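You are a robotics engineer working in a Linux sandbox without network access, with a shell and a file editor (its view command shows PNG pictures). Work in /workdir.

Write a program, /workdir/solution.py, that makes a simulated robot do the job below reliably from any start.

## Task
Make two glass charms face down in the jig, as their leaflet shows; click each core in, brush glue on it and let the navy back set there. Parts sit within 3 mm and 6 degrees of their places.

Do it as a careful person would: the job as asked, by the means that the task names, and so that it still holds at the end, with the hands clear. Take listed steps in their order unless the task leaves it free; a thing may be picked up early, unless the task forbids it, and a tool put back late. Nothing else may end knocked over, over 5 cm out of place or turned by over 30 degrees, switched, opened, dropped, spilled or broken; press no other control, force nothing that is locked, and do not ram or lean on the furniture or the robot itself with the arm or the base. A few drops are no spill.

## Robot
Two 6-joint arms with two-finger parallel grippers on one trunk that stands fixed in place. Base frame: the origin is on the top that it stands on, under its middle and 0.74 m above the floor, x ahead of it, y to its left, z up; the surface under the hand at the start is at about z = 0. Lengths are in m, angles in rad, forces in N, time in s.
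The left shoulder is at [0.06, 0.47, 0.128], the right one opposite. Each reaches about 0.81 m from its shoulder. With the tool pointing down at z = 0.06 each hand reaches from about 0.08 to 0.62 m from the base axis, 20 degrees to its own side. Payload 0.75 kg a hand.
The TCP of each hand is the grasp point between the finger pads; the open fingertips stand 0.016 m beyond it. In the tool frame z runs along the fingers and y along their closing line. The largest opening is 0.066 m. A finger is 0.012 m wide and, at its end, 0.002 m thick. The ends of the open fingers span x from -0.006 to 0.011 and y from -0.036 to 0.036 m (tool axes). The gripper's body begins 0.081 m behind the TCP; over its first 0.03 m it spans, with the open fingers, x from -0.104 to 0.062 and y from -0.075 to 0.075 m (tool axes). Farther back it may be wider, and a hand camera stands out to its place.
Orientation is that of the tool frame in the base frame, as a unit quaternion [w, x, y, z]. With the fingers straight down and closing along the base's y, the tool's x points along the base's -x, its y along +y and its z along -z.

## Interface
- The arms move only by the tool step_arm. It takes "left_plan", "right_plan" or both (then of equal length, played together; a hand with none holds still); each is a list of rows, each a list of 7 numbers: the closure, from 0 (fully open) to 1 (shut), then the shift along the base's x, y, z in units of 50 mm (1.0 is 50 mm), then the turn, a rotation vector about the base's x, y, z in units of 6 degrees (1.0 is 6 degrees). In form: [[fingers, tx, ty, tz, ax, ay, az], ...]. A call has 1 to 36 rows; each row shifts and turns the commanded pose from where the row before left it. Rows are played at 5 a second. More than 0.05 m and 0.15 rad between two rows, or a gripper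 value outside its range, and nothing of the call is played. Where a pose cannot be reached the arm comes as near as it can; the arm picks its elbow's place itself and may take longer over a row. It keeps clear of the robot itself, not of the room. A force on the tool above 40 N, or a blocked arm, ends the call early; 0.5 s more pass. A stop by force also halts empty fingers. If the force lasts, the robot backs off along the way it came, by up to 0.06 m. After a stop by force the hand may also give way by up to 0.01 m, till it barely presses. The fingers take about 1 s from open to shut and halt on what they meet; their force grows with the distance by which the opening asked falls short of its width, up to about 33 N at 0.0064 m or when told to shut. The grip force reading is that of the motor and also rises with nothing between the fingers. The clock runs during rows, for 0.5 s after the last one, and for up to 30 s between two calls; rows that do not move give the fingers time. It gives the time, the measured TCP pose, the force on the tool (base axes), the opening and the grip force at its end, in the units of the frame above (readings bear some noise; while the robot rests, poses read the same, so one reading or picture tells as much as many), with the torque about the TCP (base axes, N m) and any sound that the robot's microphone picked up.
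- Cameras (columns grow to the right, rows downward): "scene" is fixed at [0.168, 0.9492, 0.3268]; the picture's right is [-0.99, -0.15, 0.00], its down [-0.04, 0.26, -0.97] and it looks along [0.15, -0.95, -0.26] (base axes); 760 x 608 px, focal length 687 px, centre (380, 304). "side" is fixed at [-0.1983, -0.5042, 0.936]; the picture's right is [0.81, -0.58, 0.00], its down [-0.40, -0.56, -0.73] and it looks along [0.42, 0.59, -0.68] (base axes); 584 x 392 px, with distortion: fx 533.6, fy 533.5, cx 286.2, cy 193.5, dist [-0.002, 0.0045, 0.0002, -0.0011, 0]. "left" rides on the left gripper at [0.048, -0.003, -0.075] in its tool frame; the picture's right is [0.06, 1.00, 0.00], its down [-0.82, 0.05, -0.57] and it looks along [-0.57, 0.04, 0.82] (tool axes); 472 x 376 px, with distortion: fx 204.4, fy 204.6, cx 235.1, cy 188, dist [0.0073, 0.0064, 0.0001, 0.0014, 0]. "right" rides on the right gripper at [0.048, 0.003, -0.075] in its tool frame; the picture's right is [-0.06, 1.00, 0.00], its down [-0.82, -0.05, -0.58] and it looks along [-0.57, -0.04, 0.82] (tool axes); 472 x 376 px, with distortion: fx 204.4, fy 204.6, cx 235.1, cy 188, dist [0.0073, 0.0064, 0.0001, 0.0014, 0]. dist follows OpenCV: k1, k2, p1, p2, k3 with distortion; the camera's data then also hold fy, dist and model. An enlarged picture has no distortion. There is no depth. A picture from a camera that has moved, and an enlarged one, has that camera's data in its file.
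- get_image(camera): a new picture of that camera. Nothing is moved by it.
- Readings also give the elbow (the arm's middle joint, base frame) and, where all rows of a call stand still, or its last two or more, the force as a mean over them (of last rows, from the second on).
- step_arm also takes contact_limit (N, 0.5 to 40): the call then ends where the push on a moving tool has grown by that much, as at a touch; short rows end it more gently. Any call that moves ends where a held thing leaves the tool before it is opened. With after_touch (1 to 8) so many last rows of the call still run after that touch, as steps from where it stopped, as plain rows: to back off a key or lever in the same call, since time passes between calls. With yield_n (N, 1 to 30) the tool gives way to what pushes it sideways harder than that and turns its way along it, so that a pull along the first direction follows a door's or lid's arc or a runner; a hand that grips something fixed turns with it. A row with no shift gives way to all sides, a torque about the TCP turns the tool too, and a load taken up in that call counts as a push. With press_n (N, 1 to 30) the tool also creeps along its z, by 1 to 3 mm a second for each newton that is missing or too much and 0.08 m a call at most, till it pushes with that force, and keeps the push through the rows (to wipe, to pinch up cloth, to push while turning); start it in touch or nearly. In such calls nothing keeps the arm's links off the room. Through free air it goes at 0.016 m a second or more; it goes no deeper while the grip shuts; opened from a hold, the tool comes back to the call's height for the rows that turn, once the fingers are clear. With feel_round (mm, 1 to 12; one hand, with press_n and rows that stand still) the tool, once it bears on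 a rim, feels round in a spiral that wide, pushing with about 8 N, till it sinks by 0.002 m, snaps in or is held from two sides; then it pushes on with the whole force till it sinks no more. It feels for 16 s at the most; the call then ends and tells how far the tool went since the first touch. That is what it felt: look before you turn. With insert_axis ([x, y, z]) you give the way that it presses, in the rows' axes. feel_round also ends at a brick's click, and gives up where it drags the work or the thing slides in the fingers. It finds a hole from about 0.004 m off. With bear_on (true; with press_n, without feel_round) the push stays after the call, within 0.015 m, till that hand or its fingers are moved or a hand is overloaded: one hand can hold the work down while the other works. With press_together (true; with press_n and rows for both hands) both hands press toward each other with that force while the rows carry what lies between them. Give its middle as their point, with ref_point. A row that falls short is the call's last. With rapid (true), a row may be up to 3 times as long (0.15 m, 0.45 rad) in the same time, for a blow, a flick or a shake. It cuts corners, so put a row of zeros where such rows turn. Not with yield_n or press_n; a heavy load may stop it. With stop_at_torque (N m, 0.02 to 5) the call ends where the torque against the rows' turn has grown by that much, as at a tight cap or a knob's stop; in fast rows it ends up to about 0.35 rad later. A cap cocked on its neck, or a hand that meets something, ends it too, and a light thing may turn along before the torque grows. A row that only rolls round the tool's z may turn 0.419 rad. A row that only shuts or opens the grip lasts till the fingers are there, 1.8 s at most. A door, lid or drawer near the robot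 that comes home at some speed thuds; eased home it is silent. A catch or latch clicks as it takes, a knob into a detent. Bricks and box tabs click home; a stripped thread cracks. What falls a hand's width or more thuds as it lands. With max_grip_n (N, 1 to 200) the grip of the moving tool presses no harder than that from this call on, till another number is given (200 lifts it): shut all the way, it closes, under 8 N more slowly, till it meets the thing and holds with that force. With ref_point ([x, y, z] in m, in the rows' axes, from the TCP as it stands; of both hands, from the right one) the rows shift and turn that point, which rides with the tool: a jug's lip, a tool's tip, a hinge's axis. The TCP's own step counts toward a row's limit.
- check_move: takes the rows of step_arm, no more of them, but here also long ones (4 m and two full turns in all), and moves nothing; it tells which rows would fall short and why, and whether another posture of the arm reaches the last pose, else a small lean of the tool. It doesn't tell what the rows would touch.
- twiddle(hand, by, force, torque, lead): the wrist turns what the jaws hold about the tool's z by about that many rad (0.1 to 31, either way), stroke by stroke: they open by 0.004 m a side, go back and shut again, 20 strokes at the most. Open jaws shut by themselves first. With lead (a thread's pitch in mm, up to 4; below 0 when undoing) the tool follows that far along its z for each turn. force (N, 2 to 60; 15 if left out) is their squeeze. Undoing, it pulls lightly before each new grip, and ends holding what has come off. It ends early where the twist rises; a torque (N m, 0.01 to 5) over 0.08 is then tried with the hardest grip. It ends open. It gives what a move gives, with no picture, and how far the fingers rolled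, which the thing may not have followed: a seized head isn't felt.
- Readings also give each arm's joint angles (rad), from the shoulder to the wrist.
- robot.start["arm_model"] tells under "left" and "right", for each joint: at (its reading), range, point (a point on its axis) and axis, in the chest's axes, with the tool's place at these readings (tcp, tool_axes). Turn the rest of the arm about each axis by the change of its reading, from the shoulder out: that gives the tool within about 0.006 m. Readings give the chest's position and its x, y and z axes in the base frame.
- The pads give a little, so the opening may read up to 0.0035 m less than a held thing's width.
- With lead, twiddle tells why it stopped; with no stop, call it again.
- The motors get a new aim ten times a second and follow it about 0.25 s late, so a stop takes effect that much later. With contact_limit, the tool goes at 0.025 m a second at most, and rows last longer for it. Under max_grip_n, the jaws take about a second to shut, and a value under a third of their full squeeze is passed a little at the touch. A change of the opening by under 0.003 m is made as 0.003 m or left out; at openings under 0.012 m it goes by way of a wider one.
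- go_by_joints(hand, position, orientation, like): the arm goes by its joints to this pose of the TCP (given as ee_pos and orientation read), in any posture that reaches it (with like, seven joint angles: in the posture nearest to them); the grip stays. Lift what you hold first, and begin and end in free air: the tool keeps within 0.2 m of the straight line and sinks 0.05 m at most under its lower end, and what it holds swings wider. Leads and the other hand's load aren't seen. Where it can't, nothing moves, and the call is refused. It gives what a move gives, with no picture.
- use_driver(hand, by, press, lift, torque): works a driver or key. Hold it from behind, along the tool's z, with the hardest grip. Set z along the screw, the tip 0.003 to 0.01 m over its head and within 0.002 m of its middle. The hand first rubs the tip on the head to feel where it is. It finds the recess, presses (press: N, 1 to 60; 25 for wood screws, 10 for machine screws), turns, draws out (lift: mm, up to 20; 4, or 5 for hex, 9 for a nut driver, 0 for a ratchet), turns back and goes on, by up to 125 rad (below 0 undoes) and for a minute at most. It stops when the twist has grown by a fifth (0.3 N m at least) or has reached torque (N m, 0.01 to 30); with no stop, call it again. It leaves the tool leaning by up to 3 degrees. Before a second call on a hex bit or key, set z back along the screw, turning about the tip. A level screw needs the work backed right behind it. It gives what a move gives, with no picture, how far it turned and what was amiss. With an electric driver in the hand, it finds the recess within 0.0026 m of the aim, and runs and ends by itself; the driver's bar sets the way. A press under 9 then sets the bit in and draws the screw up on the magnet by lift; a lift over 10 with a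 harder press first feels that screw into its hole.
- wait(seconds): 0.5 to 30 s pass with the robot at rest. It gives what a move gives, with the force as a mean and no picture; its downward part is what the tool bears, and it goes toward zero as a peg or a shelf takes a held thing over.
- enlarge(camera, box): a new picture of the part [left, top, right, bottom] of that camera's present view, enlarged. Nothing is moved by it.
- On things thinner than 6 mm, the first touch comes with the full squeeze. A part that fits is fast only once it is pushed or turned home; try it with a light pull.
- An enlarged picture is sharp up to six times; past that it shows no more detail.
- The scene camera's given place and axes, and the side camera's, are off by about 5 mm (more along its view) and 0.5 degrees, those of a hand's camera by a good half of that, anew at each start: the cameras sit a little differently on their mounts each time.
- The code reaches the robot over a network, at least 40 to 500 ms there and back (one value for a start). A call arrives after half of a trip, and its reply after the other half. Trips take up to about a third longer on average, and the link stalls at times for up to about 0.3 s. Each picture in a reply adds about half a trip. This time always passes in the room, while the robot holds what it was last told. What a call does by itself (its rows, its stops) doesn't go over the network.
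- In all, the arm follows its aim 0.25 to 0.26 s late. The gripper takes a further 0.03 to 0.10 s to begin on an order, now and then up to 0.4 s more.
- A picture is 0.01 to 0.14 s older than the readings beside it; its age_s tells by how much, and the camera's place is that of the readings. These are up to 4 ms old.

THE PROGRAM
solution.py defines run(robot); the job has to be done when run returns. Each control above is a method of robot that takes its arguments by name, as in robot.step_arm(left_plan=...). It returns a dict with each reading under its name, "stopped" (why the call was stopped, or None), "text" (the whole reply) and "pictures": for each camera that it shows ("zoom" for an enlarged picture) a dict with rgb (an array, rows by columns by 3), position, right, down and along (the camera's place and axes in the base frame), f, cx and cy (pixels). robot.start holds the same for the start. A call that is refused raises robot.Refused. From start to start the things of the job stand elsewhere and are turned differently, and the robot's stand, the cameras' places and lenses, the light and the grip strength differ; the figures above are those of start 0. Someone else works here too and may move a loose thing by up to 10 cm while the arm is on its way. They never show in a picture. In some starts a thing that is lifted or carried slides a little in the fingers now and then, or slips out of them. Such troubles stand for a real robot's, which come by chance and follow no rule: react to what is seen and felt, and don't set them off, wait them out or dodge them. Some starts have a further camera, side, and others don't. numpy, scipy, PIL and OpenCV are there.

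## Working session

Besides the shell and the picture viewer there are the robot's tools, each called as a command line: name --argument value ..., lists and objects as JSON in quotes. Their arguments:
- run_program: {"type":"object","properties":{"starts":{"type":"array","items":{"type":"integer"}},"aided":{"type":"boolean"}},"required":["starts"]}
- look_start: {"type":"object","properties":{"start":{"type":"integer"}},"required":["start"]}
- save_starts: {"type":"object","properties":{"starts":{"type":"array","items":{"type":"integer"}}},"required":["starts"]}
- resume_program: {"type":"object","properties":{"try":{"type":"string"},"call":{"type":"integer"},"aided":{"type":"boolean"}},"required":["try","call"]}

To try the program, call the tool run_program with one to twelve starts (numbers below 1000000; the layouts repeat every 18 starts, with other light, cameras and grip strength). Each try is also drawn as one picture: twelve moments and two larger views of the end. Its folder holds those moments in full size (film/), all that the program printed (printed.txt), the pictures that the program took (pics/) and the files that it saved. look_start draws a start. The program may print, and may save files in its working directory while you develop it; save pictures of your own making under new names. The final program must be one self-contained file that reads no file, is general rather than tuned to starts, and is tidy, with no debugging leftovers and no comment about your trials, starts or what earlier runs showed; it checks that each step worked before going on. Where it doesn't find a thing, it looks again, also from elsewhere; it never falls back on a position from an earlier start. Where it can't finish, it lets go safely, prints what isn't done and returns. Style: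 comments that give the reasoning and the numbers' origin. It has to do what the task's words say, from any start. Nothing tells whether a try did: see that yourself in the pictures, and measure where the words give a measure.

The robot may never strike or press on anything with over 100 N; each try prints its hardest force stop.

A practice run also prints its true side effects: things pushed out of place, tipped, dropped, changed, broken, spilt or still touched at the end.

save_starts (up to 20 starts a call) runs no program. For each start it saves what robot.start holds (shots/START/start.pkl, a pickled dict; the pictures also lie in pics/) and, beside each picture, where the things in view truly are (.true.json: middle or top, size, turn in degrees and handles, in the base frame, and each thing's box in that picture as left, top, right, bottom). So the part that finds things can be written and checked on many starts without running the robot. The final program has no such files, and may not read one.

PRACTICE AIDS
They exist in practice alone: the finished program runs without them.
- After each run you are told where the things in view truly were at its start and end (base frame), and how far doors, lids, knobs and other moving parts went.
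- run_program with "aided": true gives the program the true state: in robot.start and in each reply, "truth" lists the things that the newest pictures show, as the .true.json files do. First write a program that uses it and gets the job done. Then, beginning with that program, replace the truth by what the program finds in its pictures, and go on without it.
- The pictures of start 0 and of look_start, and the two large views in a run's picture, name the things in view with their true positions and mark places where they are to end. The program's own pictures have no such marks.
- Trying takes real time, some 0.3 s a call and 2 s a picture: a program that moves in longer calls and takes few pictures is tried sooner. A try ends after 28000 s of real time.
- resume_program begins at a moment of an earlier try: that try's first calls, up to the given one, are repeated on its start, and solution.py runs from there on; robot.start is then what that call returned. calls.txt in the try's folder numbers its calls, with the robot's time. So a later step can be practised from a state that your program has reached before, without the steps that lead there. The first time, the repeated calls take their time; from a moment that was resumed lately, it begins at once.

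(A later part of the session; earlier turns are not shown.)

```bash
cd /workdir && cat src/20_shapes.py src/30_find.py
```

```text
# ---------------------------------------------------------------- shapes
# Lengths are measured from pictures of the things, in mm.

LIGHTER = np.ones(3)

# A finger's inner face in the tool frame, y counted outward from half the opening: a point
# 25 mm up its back, the two corners of its tip, and a point 25 mm up its front.
FINGER = np.array([[13.4, 13.0, -10.1], [8.6, -0.1, 14.9], [-1.35, -0.1, 15.05], [-10.25, 2.3, -9.95]]) * MM
FINGER_END = 1.8 * MM    # thickness of the tip
PAD_CORNER, PAD_WIDTH = np.array([9.3, 0, 15.8]) * MM, 11 * MM    # the corner on the camera's side
FINGERTIPS = PAD_CORNER - PAD_WIDTH / 2 * X                       # the middle of their ends

NEST_Y = 40 * MM         # the nests' middles along the jig
NEST_TOP = 20 * MM
BOARD_TOP = 8 * MM
BOARD_BORDER, TABLE_BORDER = 4.6 * MM, 6.6 * MM     # the wood round a board's mat and round the grey top


def finger_corners(side, gap):
    return (FINGER + Y * gap / 2) * [1, side, 1]


def grip_point(lean, height):
    """The middle of the pads at this height over their lowest corner, in the tool frame."""
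    back = min(height / max(np.sin(abs(lean)), 1e-6), PAD_WIDTH) / 2
    up = (height - back * np.sin(abs(lean))) / np.cos(lean)
    return PAD_CORNER - [back if lean >= 0 else PAD_WIDTH - back, 0, up]


def finger_points(gap):
    """Points on the fingers' last 25 mm, in the tool frame."""
    half = gap / 2 / MM
    rings = [(15.8, -1.7, 9.5, 2), (11, -3.5, 10, 4.2), (5, -5.5, 11, 7), (-10, -10.5, 13.5, 13)]
    return np.array([(x, side * (half + y), z) for z, front, back, thick in rings for side in (-1, 1)
                     for x in np.linspace(front, back, 4) for y in (0, thick)]) * MM


# The gripper's body (from the robot's description and pictures): the fingers' roots, the rail
# that they run on and, across that, the two camera brackets.
BODY_POINTS = np.array(
    [(x, y, -45) for x in (-20, 28) for y in np.linspace(-60, 60, 7)]
    + [(x, y, z) for x in np.linspace(-34, 36, 4) for y in np.linspace(-75, 75, 9) for z in (-81, -108, -135)]
    + [(x, y, -115) for x in (-20, 28) for y in (-105, 105)]
    + [(x, y, z) for x in (-115, -95, -75, -55, 50, 65) for y in (-32, 0, 32) for z in (-81, -108, -135)]) * MM


def finger_outline(gap):
    edges = []
    for side in (-1, 1):
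        back, near, far, front = finger_corners(side, gap)
        edges += [segment(near + side * FINGER_END * Y, back, X, LIGHTER, 16),
                  segment(near, far, -side * Y, LIGHTER, 12),
                  segment(far, front, -side * Y, LIGHTER, 16)]
    return sum(edges[1:], edges[0])


def jig_outline(eye, empty=True):
    """The jig's edges that turn away from the eye: there no wall or shadow lies beside them."""
    edges = []
    for side in (-1, 1):
        nest = Pose(p=side * NEST_Y * Y)
        rim = circle(29.8 * MM, 19.5 * MM, -LIGHTER, 90).placed(nest)
        edges.append(rim[rim.facing(eye) < -0.05])
        if empty:
            hole = circle(16.35 * MM, 20.4 * MM, LIGHTER, 60).placed(nest)
            edges.append(hole[hole.facing(eye) > 0.05])
    corners = np.array([[1, 1, 1], [-1, 1, 1], [-1, -1, 1], [1, -1, 1]]) * [39.9, 79.9, 11.0] * MM
    for a, b in zip(corners, np.roll(corners, -1, 0)):
        edge = segment(a, b, np.cross(unit(b - a), Z), [-0.1, 0.5, 0.8], 24)   # brown to grey
        passing = edge.points + (eye - edge.points) * (NEST_TOP - a[2]) / (eye[2] - a[2])
        clear = np.hypot(passing[:, 0], np.abs(passing[:, 1]) - NEST_Y) > 32 * MM
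        edges.append(edge[clear & (edge.facing(eye) < -0.03)])
    return sum(edges[1:], edges[0])


def board_outline(eye):
    """Where a board's green mat meets its wooden border."""
    corners = np.array([[1, 1, 1], [-1, 1, 1], [-1, -1, 1], [1, -1, 1]]) * [103, 65.3, 8] * MM
    edges = [segment(a, b, np.cross(unit(b - a), Z), [1, 0.6, 0.3], 20)
             for a, b in zip(corners, np.roll(corners, -1, 0))]
    return sum(edges[1:], edges[0])


def ledge_outline(border):
    """Where the redder border of a board or of the table begins, to both sides of a disc."""
    left, right = (segment(border * X + side * 22 * MM * Y, border * X + side * 42 * MM * Y, -X, [1, 0, -1], 20)
                   for side in (-1, 1))
    return lambda eye: left + right


BEZEL_RADIUS, BEZEL_HEIGHT, BEZEL_MOUTH, BEZEL_LIP = np.array([21.5, 7.8, 20.12, 17.2]) * MM
TAB_TOP = 7.3 * MM
PINS = 24.3 * MM * spokes(8)[1::2]     # around each nest; they leave a bezel 0.8 mm of play


def passing(points, eye, z):
    """How far from the z axis the lines of sight to these points cross the height z."""
    at = points + (eye - points) * (z - points[:, 2:]) / (eye[2] - points[:, 2:])
    return np.hypot(at[:, 0], at[:, 1])


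def rim_outline(eye):
    """Both edges of a bezel's top. Polished brass is bright or dark as the light falls."""
    return circle(BEZEL_RADIUS, BEZEL_HEIGHT, 0, 96) + circle(BEZEL_MOUTH, BEZEL_HEIGHT, 0, 96)


class Part:
    """A kind of round part. Its frame is in the middle of its wall's foot.

    `seat` is the frame's height over the nest when the part is in place, and `stand` its place
    on the left board; the right board is the mirror image. `to_brass` is the change of colour
    from its face to the bezel around it.
    """
    dome, contrast = 0.0, 0.2
    force = 4                 # a card buckles under a hard grip

    def __init__(self, name, radius, height, seat, stand=(0, 0, 0), to_brass=0):
        self.name, self.radius, self.height, self.seat = name, radius * MM, height * MM, seat * MM
        self.stand, self.face = np.array(stand) * MM, circle(self.radius, self.height, to_brass, 96)
        self.points = self.radius * spokes(24) + self.height * Z

    def place(self, side):
        return self.stand * [1, side, 1]

    def outline(self, eye):
        """The far half of the top edge and the near half of the foot."""
        top, foot = circle(self.radius, self.height, 0), circle(self.radius, 0, 0)
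        return top[top.facing(eye) < 0] + foot[foot.facing(eye) > 0]

    def in_bezel(self, pose):
        """Its outline in a bezel's frame, less what the bezel's wall hides."""
        face = self.face.placed(pose)
        return lambda eye: face[(face.points[:, 2] > BEZEL_HEIGHT)
                                | (passing(face.points, eye, BEZEL_HEIGHT) < BEZEL_MOUTH - 0.3 * MM)]


class Bezel(Part):
    """The brass ring. Its x axis runs along its tab."""
    force = 12

    def __init__(self):
        super().__init__("bezel", BEZEL_RADIUS / MM, BEZEL_HEIGHT / MM, 0)
        tab = np.array([(27, 0), (33, -5), (33, 5), (38, -4), (38, 4), (40.5, 0)]) * MM
        self.points = np.vstack([self.points, np.c_[tab, [TAB_TOP] * len(tab)]])

    def outline(self, eye):
        foot, lip = circle(BEZEL_RADIUS, 0, 0), circle(BEZEL_LIP, 1.2 * MM, 0)
        return (rim_outline(eye) + foot[passing(foot.points, eye, BEZEL_HEIGHT) > BEZEL_RADIUS + 0.5 * MM]
                + lip[passing(lip.points, eye, BEZEL_HEIGHT) < BEZEL_MOUTH - 0.5 * MM])


class Glass(Part):
    """Clear but for a pale ring at its rim; its dome hangs under its frame."""
    dome, contrast = 5 * MM, 0.06

    def __init__(self):
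        super().__init__("glass", 19, 2, 1.3, (-75, 35, 19))
        # Against the brass the ring looks 0.2 mm wider than it does in the open.
        self.face = (circle(19.2 * MM, self.height, (0.1, -0.2, -1), 96)
                     + circle(18.1 * MM, self.height, (0, 0.4, 1), 96))

    def outline(self, eye):
        return super().outline(eye) + circle(17.9 * MM, self.height, 0)


class Back(Part):
    """Its sharpest edge is where the navy print ends, just inside the pale cut edge."""

    def __init__(self):
        super().__init__("back", 19, 1, 8, (77, -35, 18))
        self.face = circle(18.75 * MM, self.height, LIGHTER, 96)

    def outline(self, eye):
        return self.face


BEZEL, GLASS, BACK = Bezel(), Glass(), Back()
PICTURE = Part("picture", 19, 1, 3.5, (5, -35, 18), (-0.3, -0.6, -1))
CORE = Part("core", 18.9, 3, 6, (5, 35, 18), (-1, -1, -0.6))      # it sinks by 1 mm when it clicks
DISCS = [GLASS, PICTURE, CORE, BACK]
CARDS = [PICTURE, BACK]     # each has a plain face and a printed one

# The brush and its holder share a frame while it stands there: on the table under their middle.
BRUSH_ON_BOARD = Pose(p=np.array([71, -35, 0]) * MM)
SAMPLE_ON_BOARD = Pose(p=np.array([70, 35, 0]) * MM)     # a finished charm, at the same place on the left
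BRUSH_GRIP = 70 * MM
BRUSH_RADIUS, BRUSH_TIP, BRUSH_TOP, HOLDER_RADIUS, HOLDER_TOP = np.array([8, 14, 122, 17, 44]) * MM


def flanks(eye, low, high):
    """The two straight edges of an upright cylinder or cone; its ends are (radius, height)."""
    angle, half = np.arctan2(eye[1], eye[0]), np.arccos(low[0] / np.hypot(eye[0], eye[1]))
    left, right = (segment(low[0] * out + low[1] * Z, high[0] * out + high[1] * Z, out, 0, 24)
                   for out in (turn(Z * (angle + half)) @ X, turn(Z * (angle - half)) @ X))
    return left + right


def band(eye, radius, z, change):
    """The near half of a ring at which an upright cylinder changes colour, going up."""
    ring = circle(radius, z, change, 48)
    ring = ring[ring.facing(eye) > 0.3]
    return Outline(ring.points, ring.along, Z, change)


def holder_outline(eye):
    foot, top = circle(HOLDER_RADIUS, 8 * MM, [-0.2, 1, 0.8]), circle(HOLDER_RADIUS, HOLDER_TOP, 0)
    sight = unit((top.points - eye)[:, :2])
    beside_brush = np.abs(sight[:, 0] * eye[1] - sight[:, 1] * eye[0]) > BRUSH_RADIUS + 1.5 * MM
    return (foot[foot.facing(eye) > 0] + top[beside_brush | (top.facing(eye) > 0)]
            + flanks(eye, (HOLDER_RADIUS, 8 * MM), (HOLDER_RADIUS, HOLDER_TOP)))


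def standing_brush_outline(eye):
    """The blue handle with its pale label."""
    return (flanks(eye, (8.1 * MM, HOLDER_TOP), (8.1 * MM, BRUSH_TOP))
            + band(eye, 8.15 * MM, 62.1 * MM, [1, 0.6, 0.3]))


def held_brush_outline(eye):
    """Below the fingers: the label's end, the blue handle, the golden ferrule and the grey bristles."""
    bristles, ferrule, neck, shoulder, label = np.array(
        [[3.35, 18.2], [3.45, 25.1], [4.5, 38.1], [7.95, 41.5], [8.05, 62.1]]) * MM
    return (flanks(eye, bristles, ferrule) + flanks(eye, ferrule, neck) + flanks(eye, shoulder, label)
            + band(eye, *ferrule, [0.2, 0, -1]) + band(eye, *neck, [-1, -0.3, 0.7]) + band(eye, *label, [1, 0.6, 0.3]))


# ---------------------------------------------------------------- finding things

# Tones (see `tones`) against the grey table's.
GREY, BROWN, CORK, GREEN = (0, 0, 0), (-0.5, 0.25, 0.15), (0, 0.25, 0.4), (-0.4, -0.2, 0.15)
WHITE, WOOD, BEECH, BRASS = (0.6, 0, 0), (0.1, 0.15, 0.3), (0.1, 0.25, 0.45), (-0.4, 0.2, 0.5)
DISC_TONES = {GLASS: (-0.35, 0, 0.15), PICTURE: WHITE, CORE: (0.45, 0.07, 0.27), BACK: (-0.15, 0, -0.03)}
# And those of the top layer in a bezel, against the nest's cork.
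TONES_IN_BEZEL = {GLASS: (-0.25, -0.18, -0.4), PICTURE: (0.7, -0.24, -0.41), CORE: (0.6, -0.18, -0.21),
                  BACK: (-0.2, -0.24, -0.49)}


def tones(rgb):
    """Log brightness, redness and yellowness: light and colour cast only add to these."""
    r, g, b = np.moveaxis(np.log(np.asarray(rgb, np.float32) + 8), -1, 0)
    return np.stack([(r + g + b) / 3, r - g, g - b], -1)


class Map:
    """What the views show of the level plane at height z, seen from straight above."""

    def __init__(self, views, z, low, high, step):
        self.low, self.step = np.array(low[:2], float), step
        xs, ys = (np.arange(a, b, step) for a, b in zip(low[:2], high[:2]))
        self.points = np.stack(np.meshgrid(xs, ys, [z], indexing="ij"), -1)[:, :, 0]
        total, weights = 0, 0
        for view in views:
            camera = view.camera
            uv, ray = view.pixels(camera, self.points), camera.p - self.points
            free = view.free(uv) & (ray @ camera.R[:, 2] < 0)
            if not free.any():
                continue
            seen = tones(view.sample(uv))
            # Near and steep views show the plane best.
            weight = free * (ray[..., 2] ** 3 / (ray ** 2).sum(-1) ** 2) ** 4
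            seen[..., 0] -= np.median(seen[free][:, 0])   # each picture has its own exposure
            total, weights = total + seen * weight[..., None], weights + weight
        weights = weights + np.zeros(self.points.shape[:2])
        self.seen = weights > 0
        self.tones = (total / np.maximum(weights, 1e-30)[..., None] + np.zeros(3)).astype(np.float32)
        if self.seen.any():
            self.tones[~self.seen] = np.median(self.tones[self.seen], 0)

    def match(self, drawing, radius, yaws, where=True):
        """The pose at which a drawing fits best, and their correlation there."""
        half = int(radius / self.step) + 1
        line = np.arange(-half, half + 1) * self.step
        grid = np.stack(np.meshgrid(line, line, [0], indexing="ij"), -1)[:, :, 0]
        # Shadows change the brightness, so the colours count more.
        weights = np.float32([0.4, 1, 1])
        image = cv2.copyMakeBorder(self.tones * weights, *[half] * 4, cv2.BORDER_REPLICATE)
        best = (None, -np.inf)
        for yaw in yaws:
            local = grid @ turn(Z * yaw) / MM
            drawn = np.full(grid.shape, np.nan, np.float32)
            for area, tone in drawing(local[..., 0], local[..., 1]):
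                drawn[area] = tone
            mask = np.isfinite(drawn[..., 0]).astype(np.float32)
            drawn = np.nan_to_num(drawn - np.nanmean(drawn, (0, 1))) * weights
            sums = cv2.filter2D(np.dstack([image, (image ** 2).sum(-1)]), -1, mask)
            # A small floor under the variance keeps blank stretches from matching by chance.
            variance = sums[..., 3] - (sums[..., :3] ** 2).sum(-1) / mask.sum() + 0.002 * mask.sum()
            product = sum(cv2.filter2D(image[..., c], -1, drawn[..., c]) for c in range(3))
            score = (product / np.sqrt(variance * (drawn ** 2).sum()))[half:-half, half:-half]
            score = np.where(where & self.seen, score, -1)
            at = np.unravel_index(score.argmax(), score.shape)
            if score[at] > best[1]:
                best = (flat(*self.points[at][:2], 0, yaw), score[at])
        return best

    def rings(self, radius):
        """For each place, the share of a disc's outline around it along which an edge runs."""
        slopes = np.gradient(self.tones * np.float32([0.6, 1, 1]), self.step / MM, axis=(0, 1))
        # Squared as complex numbers, slopes that rise and fall across the same line are alike.
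        edges = ((slopes[0] + 1j * slopes[1]) ** 2).sum(-1)
        edges *= cv2.erode(self.seen.astype(np.uint8), np.ones((3, 3))) / (np.abs(edges) + 0.03 ** 2)
        half = int((1.1 * radius + 2 * MM) / self.step)
        line = np.arange(-half, half + 1) * self.step
        best = 0
        # A disc that leans looks squashed or drawn out; that hides a little doubt, so it scores less.
        for squash, angle in [(1, 0), *product((0.78, 0.89, 1.08), np.arange(0, 180, 22.5) * DEG)]:
            around = (line[:, None] + 1j * line) * np.exp(-1j * angle)
            ring = np.exp(-0.5 * ((np.hypot(around.real / squash, around.imag) - radius) / (0.7 * MM)) ** 2)
            across = np.arctan2(around.imag, around.real / squash ** 2) + angle
            kernel = ring * np.exp(2j * across) / ring.sum()
            score = sum(cv2.filter2D(part(edges).astype(np.float32), -1, part(kernel).astype(np.float32),
                                     borderType=cv2.BORDER_CONSTANT) for part in (np.real, np.imag))
            best = np.maximum(best, score - 0.3 * abs(1 - squash))
        return best


def jig_drawing(x, y):
    nest = np.hypot(x, np.abs(y) - NEST_Y / MM)
    return [((np.abs(x) < 50) & (np.abs(y) < 80), GREY), ((np.abs(x) < 40) & (np.abs(y) < 80), BROWN),
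            ((nest > 16.5) & (nest < 30), CORK)]


def board_drawing(side, lying):
    """A board (side 1: the left one) with those of its discs that still lie on it."""
    def drawing(x, y):
        areas = [((np.abs(x) < 113) & (np.abs(y) < 76), GREY), ((np.abs(x) < 107.5) & (np.abs(y) < 70), WOOD),
                 ((np.abs(x) < 102) & (np.abs(y) < 64.5), GREEN),
                 (np.hypot(x - 74, y - side * 38) < 30, np.nan)]      # the sample, or the brush
        for disc, tone in DISC_TONES.items():
            place = disc.place(side) / MM
            away = np.hypot(x - place[0], y - place[1])
            areas += [(away < 24, np.nan)] + [(away < 17, tone)] * (disc in lying)
        return areas
    return drawing


def bezel_drawing(x, y):
    away = np.hypot(x, y)
    return [(away < 28, GREY), ((away > 17.25) & (away < 21.5), BRASS)]


def leaflet_drawing(x, y):
    """The foot of the leaflet, which is 0.42 m wide and leans away."""
    return [((np.abs(x) < 16) & (np.abs(y) < 200), GREY), ((x > 0) & (x < 16) & (np.abs(y) < 200), WHITE)]


def table_edge_drawing(x, y):
    """The top and its border, to both sides of where a disc may lie."""
    beside = (np.abs(y) > 25) & (np.abs(y) < 55) & (x > 2)
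    return [(beside & (x < 22), GREY), (beside & (x < TABLE_BORDER / MM), BEECH)]


def tones_at(view, points):
    """The tones at these points, and which of them the view shows."""
    uv = view.pixels(view.camera, points)
    return tones(view.sample(uv.reshape(-1, uv.shape[-2], 2))).reshape(points.shape), view.free(uv)


def likeliest_turn(pose, score, within):
    """The pose turned by the degree that scores best within so many either way, and that score."""
    score = np.where(np.abs((np.arange(360) + 180) % 360 - 180) <= within, score, -1)
    return pose @ Pose(turn(Z * score.argmax() * DEG)), score.max()


def find_tab(views, bezel, within):
    """The bezel's pose with x along its dark brown tab, and how clearly the tab stands out."""
    # Points down the middle of the stem and the head, and how far beside them the tab ends.
    reach, half = np.array([[23.5, 26, 28.5, 31, 34, 35, 38], [4, 4.5, 5, 5, 7, 7.5, 6.5]]) * MM
    local = np.stack([np.stack([reach, k * half + j * MM, 0 * reach + TAB_TOP], 1)
                      for k, j in ((-1, 0), (0, -1), (0, 1), (1, 0))])
    points = np.stack([bezel @ Pose(turn(Z * a * DEG)) @ local for a in range(360)])
    total, count = 0, 0
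    for view in views:
        seen, free = tones_at(view, points)
        # The table and the jig are lighter than the tab, and the mat is greener.
        pale, free = seen @ [1, -1.5, 0], free.all(1)
        # It differs from both sides; the edge of a shadow or a board differs from one only.
        contrast = np.minimum(pale[:, 0], pale[:, 3]) - pale[:, 1:3].mean(1)
        total, count = total + (contrast.clip(0, 0.6) * free).sum(1), count + free.sum(1)
    return likeliest_turn(bezel, gaussian_filter1d(total / np.maximum(count, 4), 2, mode="wrap"), within)


def read_print(view, back):
    """The light and dark of a back's flower print, on rings about its middle."""
    seen, free = tones_at(view, back @ (np.arange(5, 17)[:, None, None] * MM * spokes(360) + BACK.height * Z))
    rings = seen[..., 0] - gaussian_filter1d(seen[..., 0], 20, mode="wrap")    # less the shadows
    rings = gaussian_filter1d(rings * free, 1.5, mode="wrap")
    return rings / (np.linalg.norm(rings) + 1e-9)


def find_print(view, back, known, within):
    """The back's pose turned so that its print matches a known one, and their correlation."""
    score = np.fft.irfft((np.fft.rfft(read_print(view, back)) * np.fft.rfft(known).conj()).sum(0))
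    return likeliest_turn(back, score, within)


def face_tones(fit, radii):
    """The tones on rings about a fitted disc's middle."""
    return tones_at(fit.views[0], fit.pose @ (np.array(radii)[:, None, None] * MM * spokes(90) + 2 * MM * Z))[0]


def is_printed(fit):
    """From one point of a ring to the next, a print changes by over 0.1 and plain card by under 0.04."""
    return np.abs(np.diff(face_tones(fit, [12, 14, 16])[..., 0])).mean() > 0.065


def has_hub(fit):
    """A core's inked face is white in the middle and golden around that; the other is brown all over."""
    middle, around = np.median(face_tones(fit, [3, 15])[..., 2], axis=1)
    return around - middle > 0.2


def fit_in_bezel(view, disc, bezel):
    """A disc's pose in or on a bezel, or None if it isn't there."""
    seat = Pose(p=disc.seat * Z)
    fit = Fit([view], disc.in_bezel(seat), bezel, spread(0.6 + (disc is BACK), 0, 0))
    note("fits", fit)  # dev
    pose, support, seated = fit.pose @ seat, fit.support, fit.support
    # Up to 6 mm off the middle it hangs with one edge on the rim; farther off it lies level across that.
    rise = max(BEZEL_HEIGHT + disc.dome / 3 - disc.seat, 0)
    rests = [(off, disc.seat + lift * rise, slope * rise / disc.radius, spread(doubt, 0.3, 0))
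             for off, lift, slope, doubt in ((1.8, 0.5, 0.5, 0.4), (4, 0.8, 0.8, 1), (7.5, 1, 0, 1.3), (14, 1, 0, 2.5))]
    if disc is GLASS:
        # Its dome lies in the bezel's hole like a ball in a socket, so it can stay at any slant.
        rests += [(slant / 10, 5 * MM, slant * DEG, spread(0.6, 0.3, 2, 8)) for slant in range(14, 57, 7)]
    for off, height, slant, doubt in rests:
        for high in spokes(12 if support < 0.9 or off < 2 else 0):
            hung = Pose(turn(np.cross(high, Z) * slant), height * Z + off * MM * high)
            fit = Fit([view], disc.in_bezel(hung), bezel, doubt)
            on_rim = (bezel.inverse() @ fit.pose @ hung).p @ high > BEZEL_MOUTH - disc.radius
            if on_rim and fit.support > max(support, seated + 0.05):
                pose, support = fit.pose @ hung, fit.support
    print("   in bezel", round(seated, 2), round(support, 2))  # dev
    # The discs and the bezel's rings are all of a size, so it takes the colour to tell one from what is under it.
    radii = np.array([18.65] if disc is GLASS else [6, 9, 12])
    face, cork = (np.median(seen[free], 0) for seen, free in (
        tones_at(view, pose @ (radii[:, None, None] * MM * spokes(60) + disc.height * Z)),
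        tones_at(view, bezel @ (np.array([25, 27])[:, None, None] * MM * spokes(60)))))
    if disc is GLASS:
        # Its pale ring is bluer than the cork by 0.35; bare brass is yellower by 0.25.
        there = face[2] < cork[2] - 0.1
    else:
        own, under = (np.linalg.norm((face - cork - TONES_IN_BEZEL[d]) * [0.3, 1, 1])
                      for d in (disc, DISCS[DISCS.index(disc) - 1]))
        there = own < under
    return pose if there and support > 0.6 else None


def fit_resting(views, part, place):
    """The best fit of a part near a place, be it level or leaning on something."""
    # The table, a board, the jig's base, and its nests or a pedestal.
    levels = np.array([0, 8, 12, 19]) * MM
    guesses = [flat(*place[:2], level + part.dome * (level < 19 * MM)) for level in levels]
    guesses += [Pose(turn(axis * tilt), (*place[:2], level + part.radius * np.sin(tilt) + part.dome / 3))
                for tilt in (13 * DEG, 26 * DEG) for level in levels[:3] for axis in spokes(8)]
    best = None
    for guess in guesses:
        fit = Fit(views, part.outline, guess, spread(3, 1.5, 2.5))
        if best is None or fit.support > best.support:
            best = fit
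        if best.support > 0.88:
            break
    return Fit(views, part.outline, best.pose, spread(1, 1.5, 2))
```

```bash
cd /workdir && cat src/40_arm.py src/50_room.py src/80_run.py; cat tools/dev.py; cat tools/grain.py; cat tools/ed.py tools/lib.py
```

```text
# ---------------------------------------------------------------- the arm

class Trouble(Exception):
    """Something went otherwise than planned."""


class Dropped(Trouble):
    """The held thing has left the fingers."""


class Lost(Trouble):
    """A trouble that trying again won't mend."""


class Missing(Trouble):
    """A thing isn't where it was last seen."""


def read_pose(reply, hand):
    return Pose(Rotation.from_quat(np.roll(reply[hand + "_orientation"], -1)).as_matrix(),
                reply[hand + "_ee_pos"])


class Arm:
    """The left arm. The poses that go in and out are true ones, not the motors' readings."""
    OPEN = 66 * MM
    GRID = 0.1 * MM      # the commanded position is kept to this step, so rows are whole steps

    def __init__(self, robot):
        self.robot, self.model, self.closure = robot, Model(robot.start), 0.0
        self.chain, self.snaps = self.model.chain, 0
        # What each joint loses when it turns round (rad); a first figure that each lift corrects.
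        self.slack = np.array([0, 27, 15, 0, 7, 0]) * 1e-3
        self.take(robot.start)

    def take(self, reply):
        self.reply, self.gap = reply, reply["left_finger_gap"]
        self.snaps += "snap" in str(reply.get("heard"))
        self.q = self.chain.refined(read_pose(reply, "left"),
                                    np.array(reply["left_joint angles"])[self.chain.used])

    @property
    def hand(self):
        return self.model.hand(self.q)

    def outward(self, point):
        """The heading from the shoulder to a point."""
        away = point - self.chain.points[0]
        return np.arctan2(away[1], away[0])

    def angles(self, goal, elbow=0.55):
        """The readings that belong to a pose with the elbow up, or None if it is out of reach.

        A nearly straight elbow or wrist can't set the hand finely and makes the force reading wild.
        """
        heading = self.outward(goal.p)
        roll = np.arctan2(-goal.R[0, 1], goal.R[1, 1]) - heading
        q = self.chain.inverse(self.model.foot.inverse() @ goal, [-heading, 0.2, 1.5, 0, 1.4, wrap(roll)])
        if q is None:
            return None
        q = wrap(q - self.model.offsets)
        in_range = (q > self.chain.low + 0.08).all() and (q < self.chain.high - 0.08).all()
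        return q if in_range and q[2] > elbow and q[4] > 0.25 else None

    def play(self, poses, turning=True, **options):
        """Rows that lead from the first of these commanded poses through the others."""
        places = np.round(np.array([pose.p - poses[0].p for pose in poses]) / self.GRID) * self.GRID
        rows = [[self.closure, *(shift / (50 * MM)), *(turning * turn_between(a.R, b.R) / (6 * DEG))]
                for shift, a, b in zip(np.diff(places, axis=0), poses, poses[1:])]
        for first in range(0, len(rows), 36):
            try:
                self.take(self.robot.step_arm(left_plan=np.array(rows[first:first + 36]).tolist(), **options))
            except self.robot.Refused as refusal:
                raise Trouble(f"a move was refused: {refusal}")
            if "left the tool" in (self.reply["stopped"] or ""):
                raise Dropped("the held thing has left the fingers")
            if "meet the robot's body" in self.reply["text"]:
                raise Trouble("the arm would meet the robot's body")
            if self.reply["stopped"]:
                return False
        return True

    def shift(self, *legs, **options):
        """Moves without turning; each leg is a shift and the number of rows for it."""
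        steps = [np.zeros(3)] + [np.asarray(by) / rows for by, rows in legs for _ in range(rows)]
        return self.play([Pose(p=p) for p in np.cumsum(steps, 0)], False, **options)

    def follow(self, way):
        """Goes through these joint angles, in rows of some 35 mm and 0.125 rad at most."""
        poses = [self.chain.forward(way[0])]
        for a, b in zip(way, way[1:]):
            fine = [self.chain.forward(q) for q in np.linspace(a, b, 9)]
            rows = 8 * max(max(np.linalg.norm(v.p - u.p) / 0.035, np.linalg.norm(turn_between(u.R, v.R)) / 0.125)
                           for u, v in zip(fine, fine[1:]))
            poses += [self.chain.forward(q) for q in np.linspace(a, b, int(rows) + 2)[1:]]
        if not self.play(poses):
            raise Trouble("the arm was stopped on its way: " + str(self.reply["stopped"]))
        if np.linalg.norm(self.chain.forward(self.q).p - poses[-1].p) > 0.05:
            raise Trouble("the arm fell short")

    def open(self, gap=OPEN, rows=3):
        self.closure = 1 - gap / self.OPEN
        self.shift((np.zeros(3), rows))

    def shut(self, force):
        self.closure = 1.0
        self.shift((np.zeros(3), 1), max_grip_n=force)

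    def look(self, point=None, width=None):
        """A picture: the whole of it, or so wide a stretch around a point."""
        if point is None:
            reply = self.robot.get_image(camera="left")
        else:
            whole = self.robot.start["pictures"]["left"]
            size = np.array(np.shape(whole["rgb"])[1::-1], float)
            local = self.model.camera(self.q).inverse() @ point
            box = size * np.clip(whole["f"] * width / local[2] / size[1], 1 / 6, 1)
            middle = [whole["cx"], whole["cy"]] + whole["f"] * local[:2] / local[2]
            corner = np.clip(middle - box / 2, 0, size - box)
            reply = self.robot.enlarge(camera="left", box=np.r_[corner, corner + box].tolist())
        return View(next(iter(reply["pictures"].values())), self.model, self.q, self.gap)

    def come_down(self, by):
        """Shifts by this much, ending in a slow, slanted descent.

        The joints stick anywhere within some millimetres of their command. Coming from the
        same side each time, with every joint still moving, they stop within about 0.4 mm.
        """
        sideways = unit(np.cross(Z, self.hand.p - self.chain.points[0]))
        run_up = 20 * MM * Z + 7 * MM * sideways
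        last = 3 * MM * unit(run_up)
        if not self.shift((by + run_up, 2), (last - run_up, 3), (-last, 12), (np.zeros(3), 3)):
            raise Trouble("the hand met something: " + str(self.reply["stopped"]))

    def settle(self, point, place, within):
        """Brings a point of the hand down to a place, as often as it takes; returns the last miss."""
        # The first descent can end 5 mm low, so it stops well above.
        self.come_down(place + 7 * MM * Z - self.hand @ point)
        free = self.reply["left_contact_force"][2]
        for attempt in range(15):
            # Later misses are mostly scatter, so they are only partly made up for.
            self.come_down((place - self.hand @ point) * (1 if attempt < 2 else 0.6))
            miss = place - self.hand @ point
            if np.linalg.norm(miss / within) < min(1.1 + 0.1 * attempt, 1.6):
                return miss
            # In free air this reading scatters by 2 N.
            if miss[2] < -1.5 * MM and self.reply["left_contact_force"][2] > free + 7:
                raise Trouble("the hand rests on something")
        raise Trouble("the hand doesn't come to rest at its place")

    def depart(self, by):
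        """Goes straight by this much after a descent.

        Left alone, the wrist would start before the stickier shoulder and elbow and drag the
        fingertips 5 mm off the line. So each joint that turns round first takes up its slack,
        the shoulder with a little to spare: by itself it lifts nearly straight.
        Returns what each joint has lost.
        """
        start, q = self.chain.forward(self.q), self.q
        way = [q]
        for share in np.linspace(0, 1, 2 + int(np.linalg.norm(by) / (6 * MM)))[1:]:
            step = self.chain.inverse(start.shifted(share * by), way[-1])
            if step is None:
                break
            way.append(step)
        sense = np.sign(way[-1] - q)
        falling = np.sign(self.chain.inverse(start.shifted(-MM * Z), q) - q)
        slack = sense * (sense != falling) * (self.slack + [0, 0.004, 0, 0, 0, 0])
        way = [q, q + slack / 2] + [step + slack for step in way]
        if not self.play([self.chain.forward(step) for step in way]):
            raise Trouble("the hand was held back: " + str(self.reply["stopped"]))
        return (way[-1] - self.q) * sense

    def rise(self, by):
        self.slack += 0.3 * (np.clip(self.depart(by * Z), self.slack / 2, self.slack * 1.5) - self.slack)


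# ---------------------------------------------------------------- knowing the room

# Places and leans of the tool from which the hand camera sees the whole work top.
SURVEY = [(0.28, 0.08, 0.24, 0), (0.17, 0.10, 0.25, 0), (0.19, 0.30, 0.25, 0),
          (0.30, 0.36, 0.25, 0), (0.39, 0.33, 0.25, 10), (0.35, 0.10, 0.25, 15)]
TOP_LOW, TOP_HIGH = (0.02, -0.24), (0.62, 0.62)
# Looks at the jig: headings and leans that turn each wrist joint over a wide range, and distances
# from which it fills the picture. The close ones come last, when the errors are roughly known.
JIG_LOOKS = [(0, -15, 0.21), (-90, -20, 0.21), (-140, 5, 0.21), (-170, -20, 0.19), (-100, 10, 0.21),
             (-45, -25, 0.19), (5, 10, 0.21), (50, -20, 0.19), (90, 0, 0.19), (20, -5, 0.16),
             (-50, 10, 0.18), (-70, -5, 0.15)]


class Block:
    """Something standing on the table: a rectangle with a rounded border, up to a height."""

    def __init__(self, pose, half, radius, top):
        self.back, self.half, self.radius, self.top = pose.inverse(), np.array(half) * MM, radius * MM, top * MM

    def distance(self, points):
        local = self.back @ points
        beside = np.linalg.norm((np.abs(local[..., :2]) - self.half).clip(0), axis=-1) - self.radius
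        return np.maximum(beside, local[..., 2] - self.top)


class Slope:
    """The leaflets, which stand in a row and lean back by 32 degrees."""

    def __init__(self, foot):
        self.foot, self.out = foot.p, foot.R @ [-np.cos(32 * DEG), 0, np.sin(32 * DEG)]

    def distance(self, points):
        return (points - self.foot) @ self.out


def clearance(obstacles, points):
    return min(obstacle.distance(points).min() for obstacle in obstacles)


class Routes:
    """The easiest ways for a disc that is slid over a top, from its place to all others."""
    STEP = 3 * MM

    def __init__(self, start, radius, firm, yielding):
        line = np.arange(-0.2, 0.62, self.STEP)
        self.points = np.stack(np.meshgrid(line, line, [start[2]], indexing="ij"), -1)[:, :, 0]

        def room(obstacles, height):
            free = np.min([obstacle.distance(self.points + height * Z) for obstacle in obstacles], 0) > 0
            return (distance_transform_edt(free) - distance_transform_edt(~free)) * self.STEP

        # It keeps on its top and off what is firm; where it must, it shoves aside what yields.
        # The gripper's body likes to keep away from what is tall.
        cost = (1 + 1e4 * ((room(firm, 2 * MM) < radius) | (room(firm, -2 * MM) > -8 * MM))
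                + ((radius + 10 * MM - room(firm + yielding, 2 * MM)).clip(0) / (3 * MM)) ** 2
                + ((0.15 - room(firm + yielding, 0.11)).clip(0) / 0.03) ** 2)
        self.total = np.full(cost.shape, np.inf)
        self.total[self.cell(start)] = 0
        for _ in range(sum(cost.shape)):
            self.total = np.minimum(self.total, cv2.erode(self.total, None) + cost)

    def cell(self, place):
        return tuple(np.round((place - self.points[0, 0])[:2] / self.STEP).astype(int))

    def effort(self, end):
        return self.total[self.cell(end)]

    def way(self, end):
        """Places some 15 mm apart, the last one being the end."""
        cells = [self.cell(end)]
        while self.total[cells[-1]] > 0:
            i, j = cells[-1]
            cells.append(min(((i + a, j + b) for a in (0, -1, 1) for b in (0, -1, 1)), key=lambda c: self.total[c]))
        smooth = gaussian_filter1d(self.points[tuple(np.transpose(cells))], 2, axis=0, mode="nearest")
        return np.vstack([smooth[4:-2:4][::-1], end])


class Calibration:
    """Learns the arm's errors, and where the jig and the boards lie, from their edges in pictures."""

    def __init__(self, model):
        self.model, self.x = model, np.zeros(len(Model.SPREAD))
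        self.first, self.edges, self.fingers = [], [], []

    def add_thing(self, guess):
        self.first.append(guess)
        self.x = np.r_[self.x, 0, 0, 0]
        return len(self.first) - 1

    def pose(self, thing, x=None):
        along, across, yaw = (self.x if x is None else x)[len(Model.SPREAD):].reshape(-1, 3)[thing]
        return self.first[thing].nudged(np.array([along, across, 0, 0, 0, yaw]))

    def misfit(self, x):
        self.model.set(x)
        # The arm's own scatter blurs the things' edges, but not the fingers'.
        return np.concatenate([m.misfit(self.pose(thing, x).inverse() @ m.view.camera) / 3
                               for thing, m in self.edges] + [m.misfit(self.model.mount) for m in self.fingers])

    def adjust(self, softness, rounds=3):
        """Fits all edges so far; returns their median misfit."""
        sigma = np.r_[Model.SPREAD, [0.03, 0.03, 0.1] * len(self.first)]
        self.x = least_squares(self.misfit, sigma, softness, self.x, rounds)
        return np.median(np.abs(self.misfit(self.x)))

    def add_view(self, thing, view, outline, guess, doubt):
        fit = Fit([view], outline, guess, doubt)
        if fit.support > 0.6:
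            self.edges.append((thing, fit.matches[0]))
        return fit.support > 0.6

    def add_fingers(self, view):
        for reach in (16, 8, 4, 2.5):
            self.fingers = [Matches(view, self.model.mount, finger_outline(view.gap), reach, masked=False)]
            self.adjust(reach / 4, 2)


def run(robot):
    Job(robot).carry_out()


import pickle, time, traceback
np.set_printoptions(linewidth=200,suppress=True,precision=2)
class Rec:
    def __init__(s,robot): s._r=robot; s.start=robot.start; s.Refused=robot.Refused; s.log=[('start',{},robot.start)]; s.notes=[]
    def __getattr__(s,name):
        def f(**k):
            r=getattr(s._r,name)(**k); s.log.append((name,k,r)); return r
        return f
    def save(s):
        out=[]
        for n,k,r in s.log:
            r=dict(r); r['pictures']={c:{**p,'rgb':cv2.imencode('.png',np.asarray(p['rgb']))[1]} for c,p in r.get('pictures',{}).items() if n!='start' or c=='left'}; out.append((n,k,r))
        pickle.dump(out,open('log.pkl','wb')); pickle.dump(s.notes,open('notes.pkl','wb'))
REC=[]; _print=print; LINES=[]
def print(*a,**k):
    """Everything goes to log.txt; only troubles and the ending are shown."""
    line=' '.join(map(str,a)); LINES.append('%3d %s'%(len(REC[0].log)-1 if REC else 0,line))
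    if line.startswith(('Trouble','Not done','!','Done')): _print(LINES[-1][:230])
def run(robot):
    rec=Rec(robot); REC[:]=[rec]; LINES[:]=[]
    try: experiment(rec)
    except Exception: print('!',traceback.format_exc()[-200:]); LINES.append(traceback.format_exc())
    finally: rec.save(); open('log.txt','w').write('\n'.join(LINES)+'\n')
def state_of(J):
    P=lambda p:None if p is None else (p.R.tolist(),p.p.tolist())
    return dict(cal=next(n for n in REC[0].notes if n[0]=='cal')[1].tolist(),jig=P(J.jig),leaflet=P(J.leaflet),boards={s:P(b) for s,b in J.boards.items()},call=len(REC[0].log)-1,
        lying={(k[0].name,k[1]):P(p) for k,p in J.lying.items()},unsure=[(k[0].name,k[1]) for k in J.unsure],flipped=[(k[0].name,k[1]) for k in J.flipped],stacks={s:len(v) for s,v in J.stacks.items()},closure=J.arm.closure,slack=J.arm.slack.tolist(),
        held=J.held and ((J.held[0][0].name,J.held[0][1]),P(J.held[1])),flowers=None if J.flowers is None else J.flowers.round(5).tolist(),brush=P(J.brush),taken=P(J.taken_at),letgo=P(J.let_go_at))
def truth_text(T): return ' '.join('%s(%d,%d y%d t%d z%d)'%(t['name'][:3],round(t['centre'][0]*1e3),round(t['centre'][1]*1e3),t['yaw'],t['tilt'],round(t['foot_top_z'][1]*1e3)) for t in T)
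def note(tag,*a):
    rec=REC[0]; i=len(rec.log)-1
    if tag=='cal': rec.notes.append((tag,)+a); print('cal',a[0]*1e3)
    elif tag in('state','trouble'):
        if any(n[0]=='cal' for n in rec.notes): rec.notes.append(('state',state_of(a[0])))
    elif tag=='fits':
        rec.notes.append((i,tag,[(m.view.pixels(f.pose.inverse()@c,m.points),f.on_edge[-len(m.points):]) for f in a if hasattr(f,'on_edge') for m,c in zip(f.matches[-1:],f.cameras[-1:])]))
    else:
        rec.notes.append((i,tag)+a)
        if tag in('pick','lay','stroke'): print('  ',tag,*[x*1e3 for x in a])
        if tag=='held': print('   held',a[0]*1e3,round(a[1][1]/DEG,1),round(a[2],2))
        if tag=='nest': print('   nest',a[0]*1e3,round(a[1],2),a[2][:2]*1e3,round(a[3],2))
        if tag=='inspect':
            print('   inspect tab',round(a[4]/DEG),round(a[5],2),'TRUE',truth_text([t for t in rec.log[-1][2].get('truth',[]) if np.hypot(*(np.array(t['centre'])-a[3])[:2])<.025]))
def tell(name):
    print('   T',truth_text([t for t in REC[0].log[-1][2].get('truth',[]) if name in t['name']]))
def restore(J,S):
    P=lambda p:None if p is None else Pose(np.array(p[0]),p[1]); parts={p.name:p for p in [BEZEL]+DISCS}
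    J.arm.model.set(np.array(S['cal'])); J.arm.closure=S['closure']; J.arm.slack=np.array(S['slack'])
    J.jig=P(S['jig']); J.leaflet=P(S['leaflet']); J.boards={s:P(b) for s,b in S['boards'].items()}
    J.stacks={s:([BEZEL]+DISCS)[:n] for s,n in S['stacks'].items()}
    J.lying={(parts[k[0]],k[1]):P(p) for k,p in S['lying'].items()}; J.unsure={(parts[k[0]],k[1]) for k in S['unsure']}
    J.flipped={(parts[k[0]],k[1]) for k in S.get('flipped',[])}
    J.held=S['held'] and ((parts[S['held'][0][0]],S['held'][0][1]),P(S['held'][1])); J.brush=P(S['brush']); J.flowers=S.get('flowers') and np.array(S['flowers']); J.taken_at=P(S['taken']); J.let_go_at=P(S.get('letgo'))
from lib import *
# does a disc's upper face have a grain that tells its turn?  compare the look on the stand with the look in the bezel
G=fit_in_bezel.__globals__; G['print']=lambda *a:None
def rings(view,pose,disc,sm):
    seen,free=tones_at(view,pose@(np.arange(5,17.6,.5)[:,None,None]*MM*spokes(360)+disc.height*Z))
    out=[]
    for c in(0,2):
        r=seen[...,c]-gaussian_filter1d(seen[...,c],sm*8,mode='wrap'); r=gaussian_filter1d(r*free,sm,mode='wrap'); r-=gaussian_filter1d(r,5,axis=0,mode='nearest'); out.append(r)
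    return np.array(out)
ims=[]
for run in sys.argv[1:]:
    run=run.replace('runs/','')
    J,log,V=job_of(run); L=[l.split() for l in open(f'runs/{run}/log.txt')]
    for disc in(PICTURE,CORE):
        for side in SIDES:
            j=next((j for j,l in enumerate(L) if l[1:3]==[disc.name,str(side)]),None)
            if j is None: continue
            i0=int(L[j][0]); i1=int(next(l for l in L[j:] if l[1:3]==['in','bezel'])[0])
            f=Fit([V[i0]],disc.outline,J.stand(disc,side),spread(2.5,.7,.7)); J.stacks={1:[BEZEL],-1:[BEZEL]}
            p=fit_in_bezel(V[i1],disc,J.sight_nest(V[i1],side))
            if p is None: continue
            a,b=rings(V[i0],f.pose,disc,1.5),rings(V[i1],p,disc,1.5); res=[]
            for c in(0,1):
                s=np.fft.irfft((np.fft.rfft(b[c])*np.fft.rfft(a[c]).conj()).sum(0))/np.linalg.norm(a[c])/np.linalg.norm(b[c]); k=s.argmax(); far=np.abs((np.arange(360)-k+180)%360-180)>12
                res.append('%+4d %.2f next %.2f sd %.3f'%((k+180)%360-180,s.max(),s[far].max(),a[c].std()))
            print(run,disc.name,side,' | '.join(res))
            if side==1 and len(ims)<8: ims+=[V[i0].raw[:,:,::-1].copy(),V[i1].raw[:,:,::-1].copy()]
mont([cv2.resize(i,(440,350)) for i in ims],4,'view/a.png')
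def sub(f,a,b,n=1):
    s=open(f).read(); assert s.count(a)>=1,(f,a); open(f,'w').write(s.replace(a,b) if n==0 else s.replace(a,b,n))
def between(f,a,b,new):
    s=open(f).read(); i=s.index(a); j=s.index(b,i) if b else len(s); open(f,'w').write(s[:i]+new+s[j:])
CORE,SHAPES,FIND,ARM,ROOM,BENCH,JOB=['/workdir/src/'+f+'.py' for f in '10_core 20_shapes 30_find 40_arm 50_room 60_bench 70_job'.split()]
import glob,pickle,sys,os
sys.path.insert(0,'/workdir/tools')
from mont import mont
for _f in sorted(glob.glob('/workdir/src/[1-8]*.py')): exec(compile(open(_f).read(),_f,'exec'))
np.set_printoptions(linewidth=200,suppress=True,precision=2)
def load(run):
    L=pickle.load(open(run+'/log.pkl','rb'))
    for n,k,r in L:
        for p in r.get('pictures',{}).values():
            if p['rgb'].ndim<3: p['rgb']=cv2.imdecode(p['rgb'],1)
    return L
def notes(run): return pickle.load(open(run+'/notes.pkl','rb'))
class Replay:
    def __init__(s,log): s.log=log; s.start=log[0][2]; s.i=0; s.Refused=Exception
    def __getattr__(s,name):
        def f(**k):
            s.i+=1; n,_,r=s.log[s.i]; assert n==name,(s.i,n,name); return r
        return f
def rgb_of(m,wb=True):
    t=m.tones.copy()
    if wb: t[...,1:]-=np.median(t[m.seen][:,1:],0)
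    L,a,b=np.moveaxis(t,-1,0); g=L-(a-b)/3; return np.ascontiguousarray((np.exp(np.stack([g-b,g,g+a],-1))*150-8).clip(0,255).astype(np.uint8)*m.seen[...,None])
def views_of(log,model):
    out=[]; last=log[0][2]
    for i,(n,k,r) in enumerate(log[1:],1):
        if 'left_ee_pos' in r: last=r
        if k.get('camera')=='left':
            v=View(list(r['pictures'].values())[0],model,np.array(last['left_joint angles'])[model.chain.used],last['left_finger_gap']); v.i=i; v.kind=n; v.raw=list(r['pictures'].values())[0]['rgb']; out.append(v)
    return out
def paint(v,items,k=1):
    im=cv2.resize(v.rgb.astype(np.uint8)[:,:,::-1],None,fx=k,fy=k,interpolation=cv2.INTER_CUBIC)
    for uv,col in items:
        for u in (np.reshape(uv,(-1,2))+.5)*k-.5:
            if np.abs(u).max()<5000: cv2.circle(im,tuple((u*16).round().astype(int).tolist()),14,col,-1,cv2.LINE_AA,4)
    return im
def setup(run):
    """log, model, jig, dict call->view"""
    log=load('runs/'+run); N=notes('runs/'+run); c=next(n for n in N if n[0]=='cal'); m=Model(log[0][2]); m.set(c[1])
    return log,m,Pose(c[2],c[3]),{v.i:v for v in views_of(log,m)}
_d=open('/workdir/tools/dev.py').read(); exec(_d[_d.index('def restore'):])
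def job_of(run,call=None):
    """A Job with the knowledge of the last state note at or before that call."""
    log,m,jig,V=setup(run); SS=[n[1] for n in notes('runs/'+run) if n[0]=='state']; S=SS[0] if call is None else [s for s in SS if s['call']<=call][-1]
    J=Job(Replay(log)); restore(J,S); J.robot.i=S['call']
    last=[r for n,k,r in log[:S['call']+1] if 'left_ee_pos' in r][-1]; J.arm.take(last)
    return J,log,V
```

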